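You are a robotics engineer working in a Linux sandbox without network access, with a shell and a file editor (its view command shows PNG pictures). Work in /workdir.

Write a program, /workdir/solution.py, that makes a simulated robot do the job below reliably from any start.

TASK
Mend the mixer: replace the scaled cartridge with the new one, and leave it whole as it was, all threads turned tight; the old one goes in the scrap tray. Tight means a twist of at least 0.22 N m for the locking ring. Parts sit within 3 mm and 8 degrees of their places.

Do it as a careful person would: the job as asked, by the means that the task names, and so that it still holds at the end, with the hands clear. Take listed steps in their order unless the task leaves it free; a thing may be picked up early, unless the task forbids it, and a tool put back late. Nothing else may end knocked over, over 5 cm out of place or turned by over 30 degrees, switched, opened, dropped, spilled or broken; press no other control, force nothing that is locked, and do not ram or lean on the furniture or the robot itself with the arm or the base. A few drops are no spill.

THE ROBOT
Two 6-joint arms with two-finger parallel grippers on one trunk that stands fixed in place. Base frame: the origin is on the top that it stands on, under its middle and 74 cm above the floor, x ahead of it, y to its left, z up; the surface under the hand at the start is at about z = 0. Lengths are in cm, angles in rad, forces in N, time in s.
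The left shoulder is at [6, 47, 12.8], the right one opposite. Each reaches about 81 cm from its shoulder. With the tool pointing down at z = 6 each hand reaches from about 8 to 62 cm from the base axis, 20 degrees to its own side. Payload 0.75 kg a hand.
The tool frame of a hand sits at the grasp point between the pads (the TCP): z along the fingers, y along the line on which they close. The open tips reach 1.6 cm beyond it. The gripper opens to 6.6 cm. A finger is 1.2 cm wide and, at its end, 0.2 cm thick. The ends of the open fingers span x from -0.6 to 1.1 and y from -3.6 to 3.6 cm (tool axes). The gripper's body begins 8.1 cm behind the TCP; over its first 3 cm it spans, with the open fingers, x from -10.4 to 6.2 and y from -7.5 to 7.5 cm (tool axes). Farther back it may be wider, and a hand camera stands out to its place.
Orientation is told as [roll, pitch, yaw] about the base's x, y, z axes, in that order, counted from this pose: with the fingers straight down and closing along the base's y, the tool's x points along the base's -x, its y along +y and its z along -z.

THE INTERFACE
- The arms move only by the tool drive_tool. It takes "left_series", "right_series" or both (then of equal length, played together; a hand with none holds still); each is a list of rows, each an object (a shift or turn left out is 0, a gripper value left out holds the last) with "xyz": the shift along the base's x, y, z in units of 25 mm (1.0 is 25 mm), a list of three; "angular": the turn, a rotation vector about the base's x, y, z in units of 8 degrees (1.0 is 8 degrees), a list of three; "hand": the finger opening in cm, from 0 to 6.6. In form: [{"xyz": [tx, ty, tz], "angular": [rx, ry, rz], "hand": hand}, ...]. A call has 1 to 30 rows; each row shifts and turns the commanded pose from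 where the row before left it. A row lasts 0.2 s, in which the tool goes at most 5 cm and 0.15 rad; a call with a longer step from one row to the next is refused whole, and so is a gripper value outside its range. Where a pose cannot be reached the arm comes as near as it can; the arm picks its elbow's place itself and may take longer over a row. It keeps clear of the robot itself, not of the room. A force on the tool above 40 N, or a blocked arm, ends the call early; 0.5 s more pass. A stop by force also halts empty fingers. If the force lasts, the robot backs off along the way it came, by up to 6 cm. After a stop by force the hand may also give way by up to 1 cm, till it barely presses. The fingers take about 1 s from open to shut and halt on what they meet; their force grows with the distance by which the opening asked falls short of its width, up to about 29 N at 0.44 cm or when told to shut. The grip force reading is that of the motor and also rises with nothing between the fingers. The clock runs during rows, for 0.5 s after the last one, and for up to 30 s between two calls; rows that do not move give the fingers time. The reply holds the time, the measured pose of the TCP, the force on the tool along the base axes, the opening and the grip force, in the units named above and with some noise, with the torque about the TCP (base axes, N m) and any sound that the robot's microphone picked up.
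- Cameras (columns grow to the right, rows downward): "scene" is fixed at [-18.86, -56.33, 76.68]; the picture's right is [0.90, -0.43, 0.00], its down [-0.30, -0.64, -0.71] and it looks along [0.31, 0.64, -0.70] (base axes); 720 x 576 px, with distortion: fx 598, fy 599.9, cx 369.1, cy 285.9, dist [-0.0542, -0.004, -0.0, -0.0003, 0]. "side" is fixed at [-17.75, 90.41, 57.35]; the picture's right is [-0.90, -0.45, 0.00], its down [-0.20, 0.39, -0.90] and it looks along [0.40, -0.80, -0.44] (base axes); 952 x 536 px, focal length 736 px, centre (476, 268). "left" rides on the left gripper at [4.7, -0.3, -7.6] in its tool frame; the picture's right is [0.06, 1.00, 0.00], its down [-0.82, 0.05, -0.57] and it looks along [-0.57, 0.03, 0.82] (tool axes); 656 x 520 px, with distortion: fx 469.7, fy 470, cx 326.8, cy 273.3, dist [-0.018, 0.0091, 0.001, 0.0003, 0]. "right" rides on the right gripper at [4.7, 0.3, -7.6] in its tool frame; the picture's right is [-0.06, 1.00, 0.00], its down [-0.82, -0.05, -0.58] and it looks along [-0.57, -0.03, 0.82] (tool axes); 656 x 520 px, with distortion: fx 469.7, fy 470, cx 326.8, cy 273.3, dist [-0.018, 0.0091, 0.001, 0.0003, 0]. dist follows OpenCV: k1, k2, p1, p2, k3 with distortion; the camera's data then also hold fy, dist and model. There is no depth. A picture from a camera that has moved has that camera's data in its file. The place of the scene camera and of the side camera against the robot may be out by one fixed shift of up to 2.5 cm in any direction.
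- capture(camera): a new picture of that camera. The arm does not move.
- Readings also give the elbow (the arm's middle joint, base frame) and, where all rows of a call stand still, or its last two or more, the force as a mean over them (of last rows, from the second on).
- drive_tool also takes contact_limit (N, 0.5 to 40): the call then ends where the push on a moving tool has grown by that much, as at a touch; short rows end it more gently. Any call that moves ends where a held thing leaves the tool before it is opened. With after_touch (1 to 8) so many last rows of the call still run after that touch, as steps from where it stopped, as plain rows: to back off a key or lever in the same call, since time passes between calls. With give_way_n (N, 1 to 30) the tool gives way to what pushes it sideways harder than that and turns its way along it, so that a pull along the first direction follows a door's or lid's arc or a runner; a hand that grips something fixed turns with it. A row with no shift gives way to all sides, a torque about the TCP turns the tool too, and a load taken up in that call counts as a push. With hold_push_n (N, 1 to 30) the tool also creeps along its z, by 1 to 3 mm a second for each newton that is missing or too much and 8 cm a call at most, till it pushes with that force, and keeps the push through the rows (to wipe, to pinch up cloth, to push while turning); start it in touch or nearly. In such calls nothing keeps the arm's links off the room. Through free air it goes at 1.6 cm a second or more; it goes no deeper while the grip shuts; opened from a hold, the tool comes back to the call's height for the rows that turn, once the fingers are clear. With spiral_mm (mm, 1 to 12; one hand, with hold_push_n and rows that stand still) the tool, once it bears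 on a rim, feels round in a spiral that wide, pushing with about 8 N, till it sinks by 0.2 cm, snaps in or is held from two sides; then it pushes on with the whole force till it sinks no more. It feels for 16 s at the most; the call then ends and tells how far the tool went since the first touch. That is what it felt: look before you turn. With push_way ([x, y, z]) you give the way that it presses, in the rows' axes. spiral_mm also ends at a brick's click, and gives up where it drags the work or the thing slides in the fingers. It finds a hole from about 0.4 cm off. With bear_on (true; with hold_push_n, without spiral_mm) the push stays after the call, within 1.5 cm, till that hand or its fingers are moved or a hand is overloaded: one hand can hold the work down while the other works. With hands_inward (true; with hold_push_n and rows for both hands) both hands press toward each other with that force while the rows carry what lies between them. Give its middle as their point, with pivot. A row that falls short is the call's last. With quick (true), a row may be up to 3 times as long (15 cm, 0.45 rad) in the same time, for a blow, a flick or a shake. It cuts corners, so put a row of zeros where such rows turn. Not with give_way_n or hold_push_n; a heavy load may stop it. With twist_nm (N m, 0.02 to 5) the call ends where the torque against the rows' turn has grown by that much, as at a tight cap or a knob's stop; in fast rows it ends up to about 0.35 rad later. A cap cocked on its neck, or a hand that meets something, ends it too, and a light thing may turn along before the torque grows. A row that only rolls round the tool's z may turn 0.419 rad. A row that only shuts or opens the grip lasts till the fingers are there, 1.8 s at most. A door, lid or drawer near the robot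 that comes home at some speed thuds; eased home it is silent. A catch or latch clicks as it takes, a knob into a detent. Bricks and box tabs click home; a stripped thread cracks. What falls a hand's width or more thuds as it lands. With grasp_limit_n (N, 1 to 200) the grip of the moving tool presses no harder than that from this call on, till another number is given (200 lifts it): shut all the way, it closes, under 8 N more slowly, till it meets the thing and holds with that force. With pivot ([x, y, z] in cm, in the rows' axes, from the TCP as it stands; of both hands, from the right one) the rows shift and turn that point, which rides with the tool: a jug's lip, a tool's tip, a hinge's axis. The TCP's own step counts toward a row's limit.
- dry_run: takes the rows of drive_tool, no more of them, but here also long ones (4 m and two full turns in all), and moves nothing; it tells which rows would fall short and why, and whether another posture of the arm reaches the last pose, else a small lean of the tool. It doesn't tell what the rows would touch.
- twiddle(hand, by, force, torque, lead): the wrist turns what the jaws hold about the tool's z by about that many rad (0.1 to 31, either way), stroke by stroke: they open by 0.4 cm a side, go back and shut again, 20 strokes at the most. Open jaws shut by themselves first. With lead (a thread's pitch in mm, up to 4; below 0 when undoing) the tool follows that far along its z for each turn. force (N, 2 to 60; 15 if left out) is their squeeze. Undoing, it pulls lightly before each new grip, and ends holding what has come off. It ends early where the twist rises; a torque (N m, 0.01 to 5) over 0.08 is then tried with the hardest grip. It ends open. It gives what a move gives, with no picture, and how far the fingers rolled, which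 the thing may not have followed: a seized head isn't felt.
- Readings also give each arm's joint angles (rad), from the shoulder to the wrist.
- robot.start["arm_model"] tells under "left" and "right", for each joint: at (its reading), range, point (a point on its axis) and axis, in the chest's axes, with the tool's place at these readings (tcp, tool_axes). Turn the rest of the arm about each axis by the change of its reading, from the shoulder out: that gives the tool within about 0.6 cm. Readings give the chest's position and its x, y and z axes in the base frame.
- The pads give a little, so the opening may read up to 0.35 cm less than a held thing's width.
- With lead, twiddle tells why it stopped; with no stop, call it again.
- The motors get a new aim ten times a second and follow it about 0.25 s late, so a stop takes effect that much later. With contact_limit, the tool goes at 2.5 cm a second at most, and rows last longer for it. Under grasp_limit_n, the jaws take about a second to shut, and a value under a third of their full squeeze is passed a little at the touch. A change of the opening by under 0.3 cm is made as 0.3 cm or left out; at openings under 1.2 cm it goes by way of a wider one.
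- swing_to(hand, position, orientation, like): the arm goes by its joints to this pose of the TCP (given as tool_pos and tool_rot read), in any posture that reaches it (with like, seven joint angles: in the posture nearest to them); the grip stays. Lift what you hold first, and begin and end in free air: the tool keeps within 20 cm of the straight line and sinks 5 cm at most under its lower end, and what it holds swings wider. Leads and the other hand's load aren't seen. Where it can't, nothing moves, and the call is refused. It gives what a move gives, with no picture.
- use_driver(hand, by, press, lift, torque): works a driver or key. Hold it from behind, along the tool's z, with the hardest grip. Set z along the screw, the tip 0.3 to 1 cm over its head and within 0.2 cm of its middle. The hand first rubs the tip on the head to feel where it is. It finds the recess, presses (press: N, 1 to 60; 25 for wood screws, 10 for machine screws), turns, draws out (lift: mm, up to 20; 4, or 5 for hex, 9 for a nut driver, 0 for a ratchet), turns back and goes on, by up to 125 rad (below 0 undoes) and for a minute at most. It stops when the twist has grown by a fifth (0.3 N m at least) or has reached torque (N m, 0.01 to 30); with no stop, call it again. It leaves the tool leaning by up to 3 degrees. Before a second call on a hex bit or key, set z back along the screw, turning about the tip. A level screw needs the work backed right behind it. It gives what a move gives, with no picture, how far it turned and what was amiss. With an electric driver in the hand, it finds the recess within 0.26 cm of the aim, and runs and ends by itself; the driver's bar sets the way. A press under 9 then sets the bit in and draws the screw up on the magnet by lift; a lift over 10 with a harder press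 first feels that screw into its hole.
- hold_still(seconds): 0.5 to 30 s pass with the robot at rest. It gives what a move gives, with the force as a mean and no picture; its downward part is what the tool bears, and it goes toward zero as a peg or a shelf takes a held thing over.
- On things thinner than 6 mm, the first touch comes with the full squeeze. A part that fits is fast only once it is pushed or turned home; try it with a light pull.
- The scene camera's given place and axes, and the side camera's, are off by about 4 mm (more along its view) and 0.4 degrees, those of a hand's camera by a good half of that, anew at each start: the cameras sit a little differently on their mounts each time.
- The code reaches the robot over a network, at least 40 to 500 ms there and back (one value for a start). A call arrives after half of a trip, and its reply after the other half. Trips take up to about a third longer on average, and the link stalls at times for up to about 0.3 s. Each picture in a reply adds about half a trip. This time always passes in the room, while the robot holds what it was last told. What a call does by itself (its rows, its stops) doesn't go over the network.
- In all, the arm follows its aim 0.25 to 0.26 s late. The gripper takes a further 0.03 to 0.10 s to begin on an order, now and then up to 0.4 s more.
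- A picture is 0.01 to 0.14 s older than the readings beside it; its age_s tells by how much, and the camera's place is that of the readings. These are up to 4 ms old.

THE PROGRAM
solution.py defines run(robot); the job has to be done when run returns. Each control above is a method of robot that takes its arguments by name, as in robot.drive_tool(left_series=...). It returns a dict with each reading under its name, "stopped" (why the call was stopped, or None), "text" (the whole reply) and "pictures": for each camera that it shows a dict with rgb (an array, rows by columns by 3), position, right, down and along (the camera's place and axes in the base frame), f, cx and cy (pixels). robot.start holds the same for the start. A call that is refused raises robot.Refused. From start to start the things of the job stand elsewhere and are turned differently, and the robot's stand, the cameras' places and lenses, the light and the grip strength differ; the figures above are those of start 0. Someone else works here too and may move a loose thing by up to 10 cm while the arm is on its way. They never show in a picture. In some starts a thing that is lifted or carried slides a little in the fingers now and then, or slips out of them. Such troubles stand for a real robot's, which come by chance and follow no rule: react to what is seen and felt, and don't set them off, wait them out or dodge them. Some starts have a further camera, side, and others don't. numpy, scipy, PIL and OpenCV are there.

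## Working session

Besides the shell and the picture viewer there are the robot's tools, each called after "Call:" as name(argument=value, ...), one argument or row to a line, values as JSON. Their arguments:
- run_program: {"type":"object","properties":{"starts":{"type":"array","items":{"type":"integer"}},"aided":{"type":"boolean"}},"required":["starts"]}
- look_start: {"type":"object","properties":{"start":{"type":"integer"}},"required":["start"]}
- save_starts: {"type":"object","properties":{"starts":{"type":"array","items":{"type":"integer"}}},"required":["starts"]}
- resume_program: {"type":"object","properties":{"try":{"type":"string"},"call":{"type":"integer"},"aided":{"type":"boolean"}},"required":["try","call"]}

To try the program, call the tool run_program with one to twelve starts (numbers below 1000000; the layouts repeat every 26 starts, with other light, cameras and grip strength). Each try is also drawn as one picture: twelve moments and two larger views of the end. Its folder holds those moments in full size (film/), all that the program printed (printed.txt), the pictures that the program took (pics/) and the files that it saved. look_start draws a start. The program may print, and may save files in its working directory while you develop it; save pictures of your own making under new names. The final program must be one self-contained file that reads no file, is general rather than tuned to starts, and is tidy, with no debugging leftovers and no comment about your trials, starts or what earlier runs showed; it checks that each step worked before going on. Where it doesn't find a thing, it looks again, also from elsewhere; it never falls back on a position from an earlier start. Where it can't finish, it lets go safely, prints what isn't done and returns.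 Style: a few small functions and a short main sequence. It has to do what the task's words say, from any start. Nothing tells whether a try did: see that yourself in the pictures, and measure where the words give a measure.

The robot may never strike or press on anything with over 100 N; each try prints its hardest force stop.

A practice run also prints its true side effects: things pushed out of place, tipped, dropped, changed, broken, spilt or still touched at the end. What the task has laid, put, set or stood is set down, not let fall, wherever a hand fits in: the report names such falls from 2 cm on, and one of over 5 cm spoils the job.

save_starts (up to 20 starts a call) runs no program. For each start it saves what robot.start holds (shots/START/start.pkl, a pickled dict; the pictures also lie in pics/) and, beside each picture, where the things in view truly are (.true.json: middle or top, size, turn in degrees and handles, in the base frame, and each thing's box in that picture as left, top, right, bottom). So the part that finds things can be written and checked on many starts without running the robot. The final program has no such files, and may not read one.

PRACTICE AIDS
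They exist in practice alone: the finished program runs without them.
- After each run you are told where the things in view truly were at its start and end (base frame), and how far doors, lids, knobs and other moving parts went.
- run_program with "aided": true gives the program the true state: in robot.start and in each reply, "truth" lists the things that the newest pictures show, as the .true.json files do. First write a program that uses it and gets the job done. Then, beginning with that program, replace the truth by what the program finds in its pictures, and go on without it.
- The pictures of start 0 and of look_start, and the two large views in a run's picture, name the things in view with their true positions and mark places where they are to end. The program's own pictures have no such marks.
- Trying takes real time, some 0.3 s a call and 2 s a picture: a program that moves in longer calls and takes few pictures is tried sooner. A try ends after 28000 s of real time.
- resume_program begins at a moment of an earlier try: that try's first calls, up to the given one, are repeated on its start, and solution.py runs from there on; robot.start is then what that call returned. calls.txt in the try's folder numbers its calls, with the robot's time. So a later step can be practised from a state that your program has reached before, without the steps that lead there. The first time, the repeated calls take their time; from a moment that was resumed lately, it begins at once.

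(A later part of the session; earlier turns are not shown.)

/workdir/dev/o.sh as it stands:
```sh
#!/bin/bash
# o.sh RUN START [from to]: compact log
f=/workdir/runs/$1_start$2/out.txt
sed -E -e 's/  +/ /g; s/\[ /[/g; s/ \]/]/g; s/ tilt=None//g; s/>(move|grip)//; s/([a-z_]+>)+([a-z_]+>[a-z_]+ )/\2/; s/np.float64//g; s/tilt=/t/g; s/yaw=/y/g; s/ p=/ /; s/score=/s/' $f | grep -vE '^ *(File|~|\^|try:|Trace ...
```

```bash
cd /workdir && W=170 dev/o.sh 028 2 366 420 | grep -v ">push\|VIEW" | cut -c1-170 | head -50; W=170 dev/o.sh 028 2 440 490 | grep -v ">push\|VIEW\|locate" | cut -c1-200 | tail -12;  grep -E "^#(485|654|655|825) " runs/028_start2/out.txt | cut -c1-500
```

```text
 locate handle v88 [8.16 0.02 2.22] y-99.4 t[0.1 -0.1] up=-1.0 s0.98
#367 l 850 look_from>travel [-7.18 19.27 21.96] t[0.2 0.2] y70 F=[-0.8 -3.9 2.4] Tz=0.1 w=6.6 
 locate handle v89 [-5.09 25.04 0.] y0.6 t[-0. -0.] up=1.0 s0.37
#369 l 861 look_from>travel [7.09 2.28 21.63] t[-0.2 -0.3] y-63 F=[0.1 -0.1 4.7] Tz=0.01 w=6.6 
 locate handle v90 [8.16 0.02 2.23] y-99.5 t[0.1 0.] up=-1.0 s0.98
#371 l 873 look_from>travel [7.37 1.87 20.98] t[0.2 -0.3] y-63 F=[-0.1 -1.2 3.2] Tz=0.06 w=6.6 
 locate handle v91 [8.14 0.01 2.23] y-99.3 t[0.1 0.] up=-1.0 s0.98
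 best_grasp [-0.52 0.]
#373 l 890 reach_for>travel [7.8 0.28 6.12] t[0. 0.8] y50 F=[0. -0.6 2.1] Tz=-0.06 w=5.9 
 refine v92 [8.24 -0.06 2.25] y-99.3 t[0.1 0.1] up=-1.0 s0.93
#376 l 892 descend>steer [8.31 -0.28 4.75] t[0.2 -0.4] y51 F=[-1.4 -0.8 6.8] Tz=-0.03 w=5.92 
#378 l 894 take>reach_for [8.19 0.19 6.7] t[-0.6 1.2] y51 F=[-0.9 -0.1 -4.6] Tz=0.0 w=5.9 
Once more, as the hand met something on its way to the handle.
#379 l 899 look_from>travel [7.57 1.35 21.5] t[0.1 -0.9] y-64 F=[4. -8.3 2.6] Tz=0.12 w=6.6 
 locate handle v93 [8.16 0.03 2.23] y-99.3 t[0.1 -0.] up=-1.0 s0.98
 best_grasp [2.36 0.]
#381 l 914 reach_for>travel [8.29 0.08 6.73] t[0.1 -0.7] y-144 F=[0.5 -0.5 1.9] Tz=0.07 w=5.9 
 refine v94 [8.25 -0.03 2.27] y-98.7 t[0.1 0.3] up=-1.0 s0.96
 refine v95 [8.26 -0.03 2.31] y-98.8 t[0.1 0.4] up=-1.0 s0.96
#389 l 919 descend>steer [8.65 -0.19 3.48] t[0.7 -1.3] y-144 F=[6.6 -4.9 14.] Tz=-0.16 w=5.85 
#390 l 920 take>reach_for [7.7 0.66 5.33] t[-1. 1.9] y-144 F=[-0.2 0. -3.9] Tz=-0.08 w=5.9 
Once more, as the hand met something on its way to the handle.
#391 l 925 look_from>travel [7.16 1.44 21.39] t[0.7 -1.3] y-64 F=[3. -9.1 2.3] Tz=-0.1 w=6.6 
 locate handle v96 [8.16 0.01 2.24] y-99.2 t[0.1 -0.] up=-1.0 s0.97
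 best_grasp [-0.79 0.44]
#393 l 941 reach_for>travel [10.12 1.35 5.88] t[-18.6 -14.5] y36 F=[0.6 -1.4 2.1] Tz=0.01 w=5.9 
 refine v97 [8.23 -0.11 2.33] y-99.2 t[0.1 -0.] up=-1.0 s0.95
#395 l 942 descend>steer [9.15 0.77 5.28] t[-19.7 -14.3] y36 F=[1.4 -0.7 3.4] Tz=-0.09 w=5.9 
#399 l 946 take>reach_for [8.68 0.69 5.74] t[-20.8 -13.2] y36 F=[-0.2 0.5 -4.9] Tz=-0.03 w=5.9 
Once more, as the hand met something on its way to the handle.
#400 l 951 look_from>travel [7.33 1.38 21.9] t[-0.2 -1.1] y-63 F=[3.2 -6.5 2.9] Tz=0.08 w=6.6 
 locate handle v98 [8.14 0.01 2.25] y-99.4 t[0.1 -0.] up=-1.0 s0.99
#402 l 967 look_from>travel [7.98 0.08 25.06] t[-0.1 0.9] y147 F=[-3.2 8. -5.8] Tz=0.09 w=6.6 
#404 l 970 look_from>travel [8.03 -0.37 24.9] t[-0.1 -0.5] y-154 F=[0.2 -0.7 0.1] Tz=-0.15 w=6.6 
#406 l 973 look_from>travel [7.99 -0.06 24.7] t[-0. -0.1] y-94 F=[2.6 -6.9 3.1] Tz=-0.1 w=6.6 
#408 l 976 look_from>travel [8.1 0.13 24.97] t[0.1 0.1] y-34 F=[1.4 -1.1 -1.1] Tz=-0.05 w=6.6 
#410 l 979 look_from>travel [8.27 -0.01 25.29] t[0.5 -0.2] y26 F=[-2.6 5.8 -4.] Tz=-0.1 w=6.6 
#412 l 982 look_from>travel [8.24 -0.26 25.38] t[0.2 -0.2] y86 F=[0. 1. 2.1] Tz=-0.08 w=6.6 
 locate handle v99 [8.38 -0.16 2.84] y-103.3 t[6. 14.8] up=-1.0 s0.91
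 locate handle v100 [8.25 0.01 2.21] y-98.9 t[-0. 0.1] up=-1.0 s0.98
 locate handle v101 [8.19 0.05 2.26] y-99.6 t[0. 0.1] up=-1.0 s0.98
 locate handle v102 [8.11 0.02 2.25] y-99.3 t[0. 0.1] up=-1.0 s0.96
 locate handle v103 [8.06 -0.14 2.69] y172.0 t[27.7 4.8] up=-0.9 s0.85
 locate handle v104 [8.23 -0.15 2.29] y-99.6 t[-0.1 0.1] up=-1.0 s0.85
#414 l 1017 look_from>travel [-0.3 2. 20.88] t[-0.8 -0.2] y-75 F=[1.2 -5.9 2.2] Tz=0.07 w=6.6 
 locate handle v105 [0.12 -0.63 15.05] y15.0 t[-1.7 19.1] up=0.9 s0.31
#416 l 1033 look_from>travel [-2.09 -0.48 21.3] t[0.7 -0.5] y16 F=[0.3 1.1 1.2] Tz=-0.09 w=6.6 
 locate handle v106 [-0.35 0.44 17.11] y-6.9 t[-16.2 -7.4] up=1.0 s0.34
#418 l 1045 look_from>travel [7.43 1.84 21.06] t[-0.6 -0.2] y-63 F=[-0.6 -1.6 3.1] Tz=0.09 w=6.6 
 locate handle v107 [8.14 0.04 2.21] y-99.3 t[0.1 -0.] up=-1.0 s0.98
#473 l 1299 look_from>travel [-11.82 -0.13 25.18] t[0.1 -0.7] y-64 F=[0.5 -0.4 -3.2] Tz=-0.09 w=6.6 
#475 l 1302 look_from>travel [-11.93 -0.06 25.46] t[0.4 -0.6] y-5 F=[1.2 2.8 -2.4] Tz=-0.12 w=6.6 
#477 l 1304 look_from>travel [-11.89 -0.16 25.32] t[0.4 -0.3] y55 F=[0.7 1.1 -0.4] Tz=-0.09 w=6.6 
#479 l 1341 look_from>travel [-11.22 11.2 23.69] t[-1.1 -0.1] y-124 F=[-1.9 -5.5 2.6] Tz=0.1 w=6.6 
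#480 l 1346 look_from>travel [-11. 19.07 21.9] t[-0.6 -0.1] y112 F=[0.1 -2.8 3.1] Tz=0.1 w=6.6 
#482 l 1359 look_from>travel [-13.14 -4.61 21.99] t[-0.6 -0.8] y-97 F=[-0.6 0.2 3.8] Tz=-0.1 w=6.6 
#483 l 1360 look_from>travel [-13.16 -4.75 16.15] t[-0.6 -0.8] y-97 F=[0.4 -1.6 2.9] Tz=0.03 w=6.6 
#485 l 1368 look_from>travel [-12.87 -8.14 23.23] t[0.1 1.5] y-140 F=[0.6 10.5 -4.8] Tz=0.1 w=6.6 {'odd': ["left hand out of reach, approached as far as the arm can: row 
Once more, as the left arm was held up on its way.
#486 l 1372 look_from>travel [7.3 1.21 20.85] t[0.6 0.9] y-64 F=[3.6 -8.6 3.3] Tz=-0.07 w=6.6 
#488 l 1390 look_from>travel [8.22 0.17 25.31] t[-2.4 -0.1] y148 F=[-3.1 2.9 -2.5] Tz=0.11 w=6.6 
#490 l 1393 look_from>travel [8.39 -0.24 24.73] t[0.4 -0.8] y-154 F=[3.5 -7.6 3.3] Tz=-0.09 w=6.6 
#485 l 1368 refit>search>look_closely>look_at>look_from>travel p=[-12.87  -8.14  23.23] tilt=[0.1 1.5] yaw=-140 F=[ 0.6 10.5 -4.8] Tz=0.1 w=6.6 {'odd': ["left hand out of reach, approached as far as the arm can: row 10 (row 10: the arm would meet the robot's body; short by 0.4 cm and 0.087 rad)"]} 
#654 l 2202 refit>search>look_closely>look_at>look_from>travel p=[-13.21  -8.56  23.35] tilt=[-1. -0.] yaw=-140 F=[-0.6  1.1 -0.1] Tz=0.09 w=6.6 {'odd': ["left hand out of reach, approached as far as the arm can: row 11 (row 11: the arm would meet the robot's body; short by 0.5 cm and 0.105 rad)"]} 
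#655 l 2203 refit>search>look_closely>look_at>look_from>travel p=[-13.18  -8.59  23.35] tilt=[-1.  -0.1] yaw=-140 F=[-0.3  0.9  0.5] Tz=0.11 w=6.6 {'odd': ["left hand out of reach, approached as far as the arm can: row 1 (row 1: the arm would meet the robot's body; short by 0.6 cm and 0.017 rad)"]} 
#825 l 3025 refit>search>look_closely>look_at>look_from>travel p=[-13.03  -8.57  23.5 ] tilt=[-1.6  0.1] yaw=-142 F=[ 0.5  9.2 -4.7] Tz=0.1 w=6.6 {'odd': ["left hand out of reach, approached as far as the arm can: row 1 (row 1: the arm would meet the robot's body; short by 0.5 cm and 0.035 rad)"]} 
```

```bash
cd /workdir && W=170 dev/o.sh 028 13 96 590 | grep -v ">push\|VIEW\|look_from\|>steer\|refine\|lift\|roll" | grep -v "locate.* s0\.[0-6]" | cut -c1-190 | head -75
```

```text
 locate handle v41 [-8.36 6.15 2.32] y-83.0 t[1.2 -17.9] up=-0.9 s0.91
 locate handle v42 [-8.36 6.13 2.31] y-83.4 t[2.3 -17.2] up=-1.0 s0.91
 best_grasp [0.52 0.44]
#100 l 327 reach_for>travel [-10.17 7.23 5.83] t[13.8 -20.6] y126 F=[-1.6 -1.2 3.1] Tz=-0.04 w=5.9 
#106 l 332 take>reach_for [-8.69 6.4 7.1] t[15.1 -17.9] y128 F=[-1. 0.1 -4.9] Tz=0.04 w=5.9 
Once more, as the hand met something on its way to the handle.
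 locate handle v44 [-8.33 6.09 2.15] y-83.4 t[1.7 -16.6] up=-1.0 s0.91
 best_grasp [0.52 0.44]
#109 l 355 reach_for>travel [-9.98 7.21 5.66] t[14.4 -20.1] y127 F=[-1.1 -0.2 4.4] Tz=0.01 w=5.9 
#114 l 359 take>reach_for [-8.74 6.33 7.21] t[15.1 -17.8] y128 F=[-1.1 0. -4.7] Tz=0.03 w=5.9 
Once more, as the hand met something on its way to the handle.
 locate handle v46 [-8.37 6.15 2.43] y-82.8 t[2.5 -15.6] up=-1.0 s0.92
 locate handle v47 [-8.29 6.05 2.22] y-82.6 t[-0.1 0.] up=-1.0 s0.76
 locate handle v48 [-8.26 6.01 2.12] y-83.6 t[-0.1 0.] up=-1.0 s0.94
 locate handle v49 [-8.32 6.1 2.25] y-83.5 t[-0. 0.] up=-1.0 s0.89
 locate handle v50 [-8.41 6.06 2.29] y-83.2 t[0.1 -0.] up=-1.0 s0.92
 locate handle v51 [-8.41 6.03 2.27] y-83.1 t[0. -0.] up=-1.0 s0.88
 locate handle v52 [-8.38 5.89 2.38] y-146.3 t[19.1 19.] up=-0.9 s0.74
 locate handle v53 [-8.35 6.07 2.14] y-83.4 t[2.1 -17.4] up=-1.0 s0.92
 locate handle v54 [-21.44 43.05 2.29] y-128.3 t[0.1 0.1] up=-1.0 s0.76
 locate handle v55 [-8.27 6.29 2.37] y3.9 t[0.1 0.1] up=-1.0 s0.77
 locate handle v56 [3.23 0.56 5.57] y-101.9 t[16.4 41.6] up=-0.6 s0.72
 locate handle v60 [-8.34 6.04 1.85] y-83.4 t[1.9 -18.1] up=-0.9 s0.92
 locate handle v66 [12.64 5.28 1.22] y-77.0 t[-0.9 41.] up=0.7 s0.70
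#173 l 653 park>travel [-1.44 16.96 30.01] t[-1. -0.] y-90 F=[3.5 -3.8 3.7] Tz=0.08 w=6.6 
#178 r 674 park>travel [1.16 -42.03 29.89] t[0.1 0.2] y91 F=[1.9 -0.4 -2.3] Tz=0.11 w=6.6 
 best_grasp [0.52 0.44]
#187 l 720 reach_for>travel [-5.93 6.72 23.78] t[-1. 0.5] y-148 F=[2.5 -6.6 3.3] Tz=0.12 w=5.9 
#188 l 725 reach_for>travel [-9.49 6.88 5.24] t[14.9 -18.9] y128 F=[-0.1 -0.5 3.3] Tz=0.0 w=5.9 
#201 l 740 reach_for>close_on [-8.07 6.76 1.59] t[15.8 -17.1] y131 F=[-2.6 15.9 18.6] Tz=0.16 w=4.32 T: handle [-7.23 0.42 0.05] y-83 t180
#202 l 740 reach_for>close_on [-8.07 6.53 1.59] t[15.7 -17.5] y130 F=[0.5 9.9 6.3] Tz=0.05 w=5.86 
#203 l 741 reach_for>close_on [-8.25 6.63 2.87] t[15.5 -17.1] y131 F=[1.1 0.5 -4.5] Tz=0.04 w=5.93 
#207 l 745 reach_for>close_on [-8.26 6.88 1.74] t[15.5 -17.3] y131 F=[-3.1 1.8 3.2] Tz=0.0 w=3.89 T: handle [-7.23 0.62 -0.05] y-83 t180
#208 l 746 refit>take [-8.77 8.6 4.62] t[16.2 -15.6] y132 F=[1.1 -0.3 -6.5] Tz=0.03 w=3.89 foot=[-8.75 7.85 5.03] T: handle [-7.58 2.33 2.85] y-82 t178
#209 l 753 set_down>travel [4.94 -0.12 21.94] t[0.2 0.3] y-102 F=[-4.1 7. -4.8] Tz=-0.14 w=3.89 foot=[5.54 0.46 22.11] T: handle [8.45 3.52 17.85] y61 t118
#210 l 756 set_down>travel [14.41 -5.9 7.69] t[-6.7 7.4] y-46 F=[-6.5 9. -2.6] Tz=-0.09 w=3.89 foot=[14.3 -5.11 7.98] T: handle [13.32 -0.6 3.85] y111 t128
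#224 l 768 set_down>let_go [15.18 -5.26 1.94] t[-6.3 5.7] y-44 F=[1.3 -0.9 1.9] Tz=-0.11 w=5.88 T: handle [13.83 0.52 0.05] y103 t180
#225 l 769 set_down>let_go [15.22 -5.4 4.29] t[-7.5 7.3] y-45 F=[-0.2 0.1 -3.8] Tz=-0.09 w=5.88 
 locate handle v82 [15.19 -5.33 2.21] y102.7 t[0.1 0.] up=-1.0 s0.98
 best_grasp [0. 0.]
#228 l 780 reach_for>travel [15.18 -5.35 7.05] t[0.8 -1.1] y-77 F=[0.8 0.1 3.2] Tz=0.05 w=5.88 
#248 l 797 reach_for>close_on [15.25 -5.42 1.64] t[-0. 0.3] y-78 F=[-4.7 8.1 4.2] Tz=0.02 w=3.91 T: handle [13.87 0.51 -0.05] y104 t180
#249 l 798 refit>take [15.03 -5.15 3.83] t[-1.2 1.7] y-78 F=[0.4 -1.4 -4.6] Tz=0.06 w=3.91 foot=[15.07 -5.22 4.13] T: handle [13.67 0.81 2.25] y104 t178
#250 l 803 set_down>travel [15.5 -7.86 8.72] t[-0.1 -2.3] y45 F=[1.8 -1. 1.8] Tz=-0.1 w=3.91 foot=[15.53 -7.8 9.02] T: handle [11.45 -12.49 7.15] y-133 t178
#265 l 816 set_down>let_go [14.85 -7.47 1.67] t[-0.2 -0.1] y45 F=[-3.9 6.2 1.4] Tz=-0.05 w=5.93 
#266 l 816 set_down>let_go [14.65 -7.16 4.05] t[-1.2 1.5] y45 F=[-0.3 -1.4 -4.9] Tz=0.0 w=5.9 
 locate handle v85 [14.84 -7.75 2.18] y-132.7 t[0.1 0.] up=-1.0 s0.96
 best_grasp [0. 0.]
#269 l 832 reach_for>travel [14.48 -7.97 7.19] t[-0.3 -1.5] y46 F=[1. -0.3 2.6] Tz=-0.08 w=5.9 
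#289 l 849 reach_for>close_on [15.05 -7.5 1.65] t[-0.1 0.1] y48 F=[-1.2 0.6 6.3] Tz=0.1 w=3.91 T: handle [10.72 -12.16 0.05] y-134 t180
#290 l 850 refit>take [14.95 -7.12 3.77] t[-1.1 1.9] y48 F=[0.4 -0.1 -4.6] Tz=-0.08 w=3.91 foot=[14.93 -7.23 4.06] T: handle [10.72 -11.76 2.15] y-134 t178
#291 l 856 set_down>travel [15.19 -4.92 8.87] t[2.1 -1.] y-90 F=[0.6 -1.4 2.4] Tz=0.1 w=3.91 foot=[15.13 -4.82 9.16] T: handle [15.45 1.3 7.15] y89 t178
#307 l 870 set_down>let_go [15.06 -4.4 1.66] t[0.1 0.3] y-90 F=[-2. 3.4 1.6] Tz=-0.1 w=5.9 
#308 l 870 set_down>let_go [14.88 -4.21 4.22] t[-0.9 1.8] y-90 F=[-0.1 -0.1 -3.9] Tz=-0.04 w=5.9 
 locate handle v88 [15.18 -4.28 2.19] y87.9 t[0.1 -0.] up=-1.0 s0.98
 best_grasp [-0.26 0.79]
#311 l 885 reach_for>travel [15. -7.85 6.04] t[12.2 35.6] y-109 F=[0.1 2.6 1.5] Tz=-0.1 w=5.9 {'odd': ['left hand out of reach, approached as far as the arm can: row 16 (
#326 l 897 reach_for>close_on [15.17 -4.78 1.75] t[11.7 39.1] y-107 F=[-5.7 15.1 1.4] Tz=-0.04 w=3.89 T: handle [15.45 1.6 0.05] y89 t180
#327 l 898 refit>take [14.5 -7.05 3.89] t[11.8 38.7] y-107 F=[-0.6 2.7 0.6] Tz=-0.02 w=3.89 foot=[14.6 -6.58 4.39] {'odd': ['left hand out of reach, approached as far as 
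#328 l 905 set_down>travel [21.84 -7.51 12.37] t[-1.4 2.2] y50 F=[-10.4 12.8 -3.9] Tz=-0.1 w=3.86 foot=[21.43 -8.07 12.37] T: handle [19.6 -12. 8.25] y-120 t134
#329 l 910 set_down>travel [22.7 -7.31 11.1] t[49.4 2.] y1 F=[3.2 -8.6 -3.] Tz=0.06 w=3.86 foot=[22.34 -7.35 10.51] T: handle [21.2 -7.9 6.75] y178 t75
#333 l 914 set_aside>set_down [20.2 -7.69 6.73] t[43. 0.6] y-0 F=[-1.8 -1.8 -0.1] Tz=0.08 w=3.89 foot=[19.73 -7.72 6.21] T: handle [19.53 -7.98 2.75] y172 t53
#334 l 915 set_aside>set_down [19.32 -7.06 5.99] t[34.1 1.] y1 F=[-0.2 -1.5 -3.3] Tz=0.02 w=3.84 foot=[18.76 -7.1 5.59] T: handle [18.83 -7.28 2.15] y172 t45
#335 l 916 set_aside>set_down [17.53 -7.4 5.36] t[23.8 0.] y1 F=[0.3 -0.5 -4.1] Tz=0.04 w=3.84 foot=[16.89 -7.45 5.08] T: handle [17.13 -7.68 1.75] y172 t39
#336 l 917 set_aside>set_down [16.26 -7.65 5.23] t[12.9 -1.4] y0 F=[-3.7 8.3 0.5] Tz=0.05 w=3.86 foot=[15.58 -7.7 5.08] T: handle [15.64 -7.93 1.65] y171 t38
#337 l 918 set_aside>set_down [14.69 -7.65 2.18] t[-0.1 -0.4] y0 F=[-4.6 9. 0.] Tz=0.09 w=3.86 foot=[14. -7.7 2.19] T: handle [14.16 -7.73 -0.15] y169 t15
#348 l 927 set_down>let_go [14.71 -7.94 1.7] t[-0.5 -0.8] y0 F=[-3.9 4.5 3.4] Tz=0.09 w=5.9 T: handle [14.16 -8.13 0.05] y169 t0
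#349 l 928 set_down>let_go [14.5 -7.54 3.81] t[-1.5 1.2] y0 F=[0.1 0.3 -3.9] Tz=0.02 w=5.95 
 locate handle v91 [14.09 -8.13 0.02] y169.3 t[-0.1 0.1] up=1.0 s0.85
 best_grasp [0. 0.]
#352 l 944 reach_for>travel [14.17 -7.75 7.53] t[-1. -1.2] y170 F=[0.9 -0.8 2.7] Tz=0.06 w=5.9 T: handle [14.16 -8.33 0.05] y169 t0
Once more, as the handle is no longer there.
 locate handle v97 [16.64 -16.66 0.04] y154.5 t[-0. 0.1] up=1.0 s0.83
 locate handle v98 [16.58 -16.67 -0.01] y154.6 t[-0. 0.1] up=1.0 s0.86
 locate handle v99 [16.59 -16.7 -0.02] y154.8 t[-0. 0.1] up=1.0 s0.85
```

```bash
cd /workdir; ls; wc -l src/*.py dev/sol.py
```

```text
dev
out
pics
runs
shots
solution.py
src
src_v1
src_v2
src_v3
start0
   149 src/a_geometry.py
    55 src/b_parts.py
   216 src/c_arm.py
   266 src/d_vision.py
   161 src/e_bench.py
   217 src/f_handling.py
   196 src/g_mixer.py
  1272 dev/sol.py
  2532 total
```

```bash
cd /workdir; cat src/a_geometry.py src/b_parts.py src/c_arm.py
```

```text
"""Mends the mixer: takes it apart, swaps its cartridge and puts it together again.

Poses are 4 x 4 matrices, lengths are in cm. Once an arm is calibrated it works in the mixer's
frame: the origin is on the table under the mixer's axis, and the spout points along -x.
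"""
from dataclasses import dataclass, replace
from itertools import product

import cv2
import numpy as np
from numpy.linalg import inv, norm
from scipy.ndimage import binary_opening, distance_transform_edt, label, map_coordinates
from scipy.optimize import least_squares
from scipy.spatial.distance import cdist
from scipy.spatial.transform import Rotation

UP, ORIGIN, QUARTER = np.array([0, 0, 1.0]), np.zeros(3), np.pi / 2
DOWNWARD = np.diag([-1.0, 1, -1, 1])


class Trouble(Exception):
    """A step did not work, and may be tried again."""


class Failure(Exception):
    """The job cannot be finished."""


# ---------------------------------------------------------------- geometry

def pose(at=ORIGIN, turn=ORIGIN):
    T = np.eye(4)
    T[:3, :3], T[:3, 3] = cv2.Rodrigues(np.array(turn, float))[0], at
    return T


def frame(at, axes):
    return pose(at, Rotation.from_matrix(np.transpose(axes)).as_rotvec())


def upright(at, yaw=0.0):
    return pose(at, UP * yaw)


def tool_pose(at, yaw=0.0, lean=0.0):
    """The tool pointing down, but for a lean about the line on which the fingers close."""
    return upright(at, yaw) @ pose(turn=(0, lean, 0)) @ DOWNWARD


def raised(T, by):
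    return pose(UP * by) @ T


def turned(T, by):
    return T @ pose(turn=UP * by)


def apply(T, points):
    return np.asarray(points) @ T[:3, :3].T + T[:3, 3]


def yaw_of(T):
    return np.arctan2(-T[0, 1], T[1, 1])


def bearing(way):
    return np.arctan2(way[1], way[0])


def wrapped(angle):
    return (angle + np.pi) % (2 * np.pi) - np.pi


def difference(goal, T):
    """The shift and the rotation vector that lead from T to the goal."""
    return np.r_[goal[:3, 3] - T[:3, 3], Rotation.from_matrix(goal[:3, :3] @ T[:3, :3].T).as_rotvec()]


def circle(radius, z, count):
    angle = np.linspace(0, 2 * np.pi, count, endpoint=False)
    return np.c_[radius * np.cos(angle), radius * np.sin(angle), np.full(count, z)]


def grid(radius, step):
    """A square of points on the table, round the origin."""
    x, y = np.meshgrid(*[np.arange(-radius, radius + step / 2, step)] * 2)
    return np.dstack([x, y, np.zeros_like(x)])


def lattice(*ranges):
    """Points that fill a box."""
    return np.array(list(product(*(np.linspace(low, high, int((high - low) / 2.5) + 2) for low, high in ranges))))


class Shape:
    """A turned body (its radius over its height) with circular rims, attached boxes and round dots."""

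    def __init__(self, profile, rims, boxes=(), dots=()):
        self.profile, self.rims, self.boxes, self.dots = np.array(profile, float), rims, np.array(boxes, float), dots
        self.radius, self.height = self.profile.max(0)
        self.middle = UP * self.height / 2

    def radius_at(self, z):
        return np.interp(z, self.profile[:, 1], self.profile[:, 0], left=0, right=0)

    def resting(self, T):
        """The pose, turned like T, in which the body lies on the table over the origin."""
        T = pose(-apply(T, self.middle)) @ T
        return raised(T, -min(apply(T, circle(radius, z, 24))[:, 2].min() for radius, z in self.profile))

    def hides(self, points, eye):
        way = eye - points
        X = points + way / norm(way, axis=1, keepdims=True) * np.arange(0.08, 9, 0.08)[:, None, None]
        inside = np.hypot(X[..., 0], X[..., 1]) < self.radius_at(X[..., 2]) - 0.02
        for low, high in self.boxes:
            inside |= ((X > low + 0.01) & (X < high - 0.01)).all(-1)
        return inside.any(0)

    def straight_edges(self, eye):
        for low, high in self.boxes:
            for corner in np.array(list(np.ndindex(2, 2, 2))):
                for k in np.flatnonzero(corner == 0):
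                    yield np.where(corner, high, low), np.where(corner + np.eye(3)[k], high, low)
        for (r0, z0), (r1, z1) in zip(self.profile, self.profile[1:]):
            graze = (r0 + (r1 - r0) / (z1 - z0) * (eye[2] - z0)) / (np.hypot(*eye[:2]) + 1e-6)
            for side in (-1, 1) if abs(graze) < 1 else ():
                turn = upright(ORIGIN, bearing(eye) + side * np.arccos(graze))
                yield apply(turn, [(r0, 0, z0), (r1, 0, z1)])

    def outline(self, eye, gap=0.2):
        """Points on the edges that show from the eye, and the ways in which these edges run."""
        rings = [circle(radius, z, int(6.3 * radius / gap)) for radius, z in self.rims]
        for below, (radius, z), above in zip(self.profile, self.profile[1:], self.profile[2:]):
            ring = circle(radius, z, int(6.3 * radius / gap))
            facing = [(z1 - z0) * (ring[:, :2] @ eye[:2] / radius - radius) > (r1 - r0) * (eye[2] - z)
                      for (r0, z0), (r1, z1) in ((below, (radius, z)), ((radius, z), above))]
            rings.append(ring[facing[0] != facing[1]])
        lines = [(ring, np.cross(UP, ring)) for ring in rings]
        dot = circle(0.21, 0, int(1.6 / gap))
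        lines += [(centre + dot, np.cross(UP, dot)) for centre in self.dots]
        for a, b in self.straight_edges(eye):
            count = round(norm(b - a) / gap)
            lines.append((a + (b - a) * (np.arange(count)[:, None] + 0.5) / count, np.tile(b - a, (count, 1))))
        points, ways = (np.vstack(column) for column in zip(*lines))
        shown = ~self.hides(points, eye)
        return points[shown], ways[shown] / norm(ways[shown], axis=1, keepdims=True)

    def moved(self, T, move):
        return T @ pose(self.middle + move[:3], move[3:]) @ pose(-self.middle)
# ---------------------------------------------------------------- the parts

BLOCK = (6.03, 7.04, 2.75)  # half length, half width and height of the mixer's wooden foot
DOTS = np.array([[-0.8, 0.4, 2.31], [-0.8, -0.4, 2.31]])  # red and blue, on the handle
RED, BRASS, BROWN, BLUE, YELLOW = np.array([[7, -7, 0], [0, 8, -8], [11, 0, -11], [-14, 0, 14], [2.5, 2.5, -5]])
PITCH = 0.15  # of the locking ring's thread


@dataclass(eq=False)
class Part:
    name: str
    shape: Shape
    colour: np.ndarray
    seat: float  # height of its foot on the mixer
    mouth: float  # height of its foot where it meets what guides it
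    grip: float  # height of the TCP over its foot
    width: float  # the opening that reads in a firm grip
    pose: np.ndarray = None
    fallen: bool = False  # it slipped out, and has not been seen since
    fitted: bool = False  # it was felt to go home
    misses: tuple = ()  # where the hand has reached for it in vain

    @property
    def middle(self):
        return apply(self.pose, self.shape.middle)

    @property
    def mounted(self):
        return norm(self.middle[:2]) < 3 and self.middle[2] > 9

    @property
    def standing(self):
        return self.pose[2, 2] > 0.7

    @property
    def lying(self):
        return abs(self.pose[2, 2]) <= 0.7


BARREL = Shape([(1.27, 0), (1.27, 3.2), (0.88, 3.21), (0.88, 4.83), (0.83, 4.93)], [(1.27, 0), (1.27, 3.2), (0.88, 3.2), (0.83, 4.93)])
CARTRIDGE = Shape(BARREL.profile, BARREL.rims, [[(-0.38, -0.38, 4.93), (0.38, 0.38, 6.6)], [(-1.55, -0.2, 1.5), (-1.27, 0.2, 2)]])
LEVER = Shape([(2, 0), (2, 1.86), (1.71, 2.3)], [(2, 0), (2, 1.86), (1.71, 2.3)],
              [[(-8, -0.99, 1.58), (-1.7, 0.99, 1.97)], [(-7.87, -0.86, 1.7), (-1.67, 0.86, 2.09)],
               [(-0.45, -0.45, 0), (0.45, 0.45, 1)]], DOTS)
DOME = Shape([(2.31, 0), (2.31, 3.15), (2.25, 3.55), (1.98, 4), (1.53, 4.42)], [(1.44, 4.42), (2.31, 0), (2.15, 0)])
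COLLAR = Shape([(1.335, 0), (1.335, 0.93)], [(1.335, 0), (0.92, 0), (1.335, 0.93), (0.92, 0.93)])
NUT = Shape([(1.98, 0), (1.98, 2.68), (1.89, 2.83)], [(1.98, 0), (1.62, 0), (1.89, 2.83), (0.98, 2.83)])

HANDLE = Part("handle", LEVER, None, 15.3, 16.8, 2.2, 3.9)
SHROUD = Part("shroud", DOME, None, 10.8, 14.0, 2.8, 4.42)
LIMITER = Part("heat limiter", COLLAR, RED, 14.0, 15.15, 1.85, 2.55)
RING = Part("locking ring", NUT, BRASS, 11.2, 12.7, 2.4, 3.88)
OLD = Part("scaled cartridge", CARTRIDGE, BROWN, 10.2, 12.25, 5.15, 1.65)
NEW = Part("new cartridge", CARTRIDGE, BLUE, 10.2, 12.25, 5.15, 1.65)
PARTS = (HANDLE, SHROUD, LIMITER, RING, OLD, NEW)
# ---------------------------------------------------------------- the arms

JOINTS = [0, 1, 3, 4, 5, 6]
ROLL_RANGE = 2.85
LOWEST, HIGHEST = np.array([[-2.9, -1.7, 0.1, -1.6, 0.35, -ROLL_RANGE], [2.9, 1.15, 2.55, 1.6, 2.1, ROLL_RANGE]])
FOLD = 3.83  # of the elbow and the wrist together, beyond which the hand meets its own arm
REACH = 58.5  # from the shoulder to the wrist
WRIST = 20  # from there to the TCP
OPEN = 6.6


def rows_for(step):
    count = int(norm(step[3:]) / 0.145) + 1
    return [dict(xyz=list(step[:3] / 2.5 / count), angular=list(np.degrees(step[3:]) / 8 / count)) for _ in range(count)]


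class Arm:
    """Kinematics, calibration and plain motions of one arm."""

    def __init__(self, robot, side):
        self.robot, self.side = robot, side
        model, chest = robot.start["arm_model"][side], robot.start["chest position"]
        self.zero, points, axes = (np.array(model[key], float)[JOINTS] for key in ("at", "point", "axis"))
        self.points, self.axes = points + chest, axes / norm(axes, axis=1, keepdims=True)
        self.rest = frame(np.add(model["tcp"], chest), model["tool_axes"])
        self.error = np.zeros(15)  # of the joints, of the camera's mount, and the place of the base
        self.load = self.held = None  # the part in the fingers, and its pose in the tool's frame
        self.sounds, self.opening = "", OPEN
        self.read(robot.start)
        self.aim = self.q
        self.lens = robot.start["pictures"][side]
        self.mount = inv(self.forward(self.q)[0]) @ camera_pose(self.lens)

    def forward(self, q):
        """The tool's pose in the base frame and the Jacobian, both by the nominal model."""
        T, points, axes = np.eye(4), [], []
        for point, axis, angle in zip(self.points, self.axes, q - self.zero):
            points.append(apply(T, point))
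            axes.append(T[:3, :3] @ axis)
            T = T @ pose(point, axis * angle) @ pose(-point)
        T = T @ self.rest
        return T, np.c_[np.cross(axes, T[:3, 3] - points), axes].T

    def inverse(self, goal, q):
        for _ in range(80):
            T, jacobian = self.forward(q)
            step = np.linalg.solve(jacobian, difference(goal, T))
            q = q + step * min(1, 0.2 / (abs(step[:5]).max() + 1e-12))
            if abs(step).max() < 1e-5:
                return np.r_[q[:5], wrapped(q[5])]
        raise Trouble(f"the {self.side} arm does not reach {goal[:3, 3].round()}")

    @property
    def base(self):
        return upright(np.r_[self.error[12:14], 0], self.error[14])

    @property
    def shoulder(self):
        return apply(self.base, self.points[1])

    @property
    def tool(self):
        return self.tool_at(self.q)

    def tool_at(self, q):
        return self.base @ self.forward(q + self.error[:6])[0]

    def joints_for(self, goal):
        q = self.inverse(inv(self.base) @ goal, self.q + self.error[:6]) - self.error[:6]
        return np.r_[q[:5], wrapped(q[5])]

    def stretch(self, goal):
        wrist = apply(goal @ inv(self.rest), self.points[4])
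        return norm(wrist - self.shoulder)

    def ceiling(self, at):
        """How high the TCP gets over this place, with the tool pointing down."""
        span = norm((at - self.shoulder)[:2])
        return self.shoulder[2] - WRIST + np.sqrt(max(REACH ** 2 - span ** 2, 0))

    def reaches(self, goal):
        try:
            q = self.joints_for(goal) if self.stretch(goal) < REACH else HIGHEST
        except Trouble:
            return False
        return ((LOWEST < q) & (q < HIGHEST)).all() and q[2] + q[4] < FOLD

    def covers(self, at):
        """Whether the hand can work freely over this place."""
        return self.ceiling(at) > 12 and norm((at - self.shoulder)[:2]) > 23

    def read(self, reply):
        def get(name):
            return np.array(reply[f"{self.side}_{name}"], float)

        tool = pose(get("tool_pos"), Rotation.from_euler("xyz", get("tool_rot")).as_rotvec()) @ DOWNWARD
        self.q = self.inverse(tool, get("joint angles")[JOINTS])
        before = self.opening
        self.force, self.twist, self.opening = get("wrist_force"), get("torque")[2], float(get("gripper_width"))
        self.sounds += reply.get("heard") or ""
        self.stopped = reply["stopped"] or "out of reach" in reply["text"]
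        if self.stopped:
            self.aim = self.q
        if self.load and self.opening < 0.3:
            part, self.load = self.load, None
            part.pose, part.fallen = upright(self.tool[:3, 3] * [1, 1, 0]), True
            raise Trouble(f"the {part.name} has slipped out of the fingers")
        if self.load and self.opening < before - 0.45:
            self.held = pose(1.5 * UP) @ self.held
            raise Trouble(f"the {self.load.name} has slid down in the fingers")

    def look(self):
        picture = self.robot.capture(camera=self.side)["pictures"][self.side]
        self.q = self.inverse(camera_pose(picture) @ inv(self.mount), self.q)
        return View(self, picture, self.q, self.opening)

    def preview(self, goal):
        """A view that only tells what would show from a pose."""
        return View(self, self.lens, self.joints_for(goal), self.opening if self.load else OPEN)

    def drive(self, *aims, step=3.0, opening=None, **options):
        """Leads the commanded pose through these joint angles, the TCP going in straight lines."""
        poses = [self.forward(self.aim)[0]]
        for aim in aims:
            start, (end, jacobian), change = poses[-1], self.forward(aim), aim - self.aim
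            shift, angle = end[:3, 3] - start[:3, 3], norm(jacobian[3:] @ change)
            count = int(max(norm(shift) / step, angle / 0.12)) + 1
            for share in np.arange(1, count + 1) / count:
                poses.append(self.forward(self.aim + share * change)[0])
                poses[-1][:3, 3] = start[:3, 3] + share * shift
            self.aim = aim
        rows = [row for a, b in zip(poses, poses[1:]) for row in rows_for(difference(b, a))] or [{}]
        if opening is not None:
            rows[0]["hand"] = opening
        for first in range(0, len(rows), 30):
            self.read(self.robot.drive_tool(**{f"{self.side}_series": rows[first:first + 30]}, **options))
            if self.stopped:
                break
        if abs(self.aim - self.q).max() > 0.15:
            self.aim = self.q

    def move(self, goal):
        """Goes to a pose, leading the command by as much as the soft joints now trail it."""
        self.drive(self.joints_for(goal) + self.aim - self.q)

    def push(self, shift):
        """Only shifts the command: that goes smoothly, and lets the hand give way to what guides it."""
        step = self.forward(self.joints_for(pose(shift) @ self.tool))[0] - self.forward(self.q)[0]
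        self.drive(self.inverse(pose(step[:3, 3]) @ self.forward(self.aim)[0], self.aim))

    def steer(self, goal):
        """Corrects what is left to a goal near by."""
        error = difference(goal, self.tool)
        if norm(error[3:]) > 0.02:
            self.move(goal)
        else:
            self.push(error[:3] * [0.7, 0.7, 1])

    def leaning_over(self, T, place):
        """The joint angles, if any, with which a tool that leans like T gets to a place."""
        T = pose(place - T[:3, 3]) @ T
        return [self.joints_for(T)] if T[2, 2] > -0.98 and self.reaches(T) else []

    def travel(self, goal, opening=None):
        """Goes up, across and down to the goal, round the arm's own base; a load is carried as low as the way allows."""
        start, end = self.tool, self.joints_for(goal)
        places = np.linspace(start[:3, 3], goal[:3, 3], int(norm((goal - start)[:2, 3]) / 3) + 2)
        for place in places:
            outward = (place - self.shoulder) * [1, 1, 0]
            place += outward * max(0, 21 / norm(outward) - 1)
            safe = np.interp(norm(place[:2]), [11, 16], [21.5, 12.5]) if self.load or len(places) < 4 else 24
            place[2] = min(max(place[2], safe), max(self.ceiling(place), 8))
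        aims = np.array([self.joints_for(tool_pose(place)) for place in places])
        aims[:, 5] = np.linspace(self.q[5], end[5], len(aims))
        aims = np.vstack([*self.leaning_over(start, places[0]), aims, *self.leaning_over(goal, places[-1]), end])
        self.drive(*aims + self.aim - self.q, opening=opening)
        if norm((goal - self.tool)[:3, 3]) > 2.5:
            raise Trouble(f"the {self.side} arm was held up on its way")

    def settle(self, goal):
        """Steers onto a goal, but rather stays a little low: on a change of way, friction shifts the hand aside."""
        for _ in range(4):
            x, y, z = (goal - self.tool)[:3, 3]
            if np.hypot(x, y) > 0.12 or not -0.15 < z < 0.3:
                self.steer(raised(goal, -z * (0 < z < 0.3)))

    def descend(self, goal, step=1.0):
        """Steers down the vertical through the goal in short steps; tells whether the way was free."""
        height = self.tool[2, 3] - goal[2, 3]
        for left in np.linspace(height, 0, int(abs(height) / step) + 2)[1:]:
            self.steer(raised(goal, left))
            if self.force[2] > 11:
                return False
        return True

    def lower(self, force):
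        """Lowers the hand in small steps till it bears with this force, or something snaps."""
        self.sounds = ""
        for _ in range(40):
            z = self.tool[2, 3]
            self.push(-0.2 * UP)
            if "snap" in self.sounds or self.force[2] > force and self.tool[2, 3] > z - 0.1 or self.force[2] > 28:
                return

    def relieve(self):
        for _ in range(5):
            if self.force[2] > 4:
                self.push(UP * self.force[2] / 45)

    def grip(self, opening):
        self.drive(opening=opening)

    def swing(self, at, yaw):
        """Goes to a place in the base frame, with the tool pointing down."""
        self.read(self.robot.swing_to(hand=self.side, position=list(at), orientation=[0, 0, yaw]))
        self.aim = self.inverse(tool_pose(at, yaw), self.q)
```

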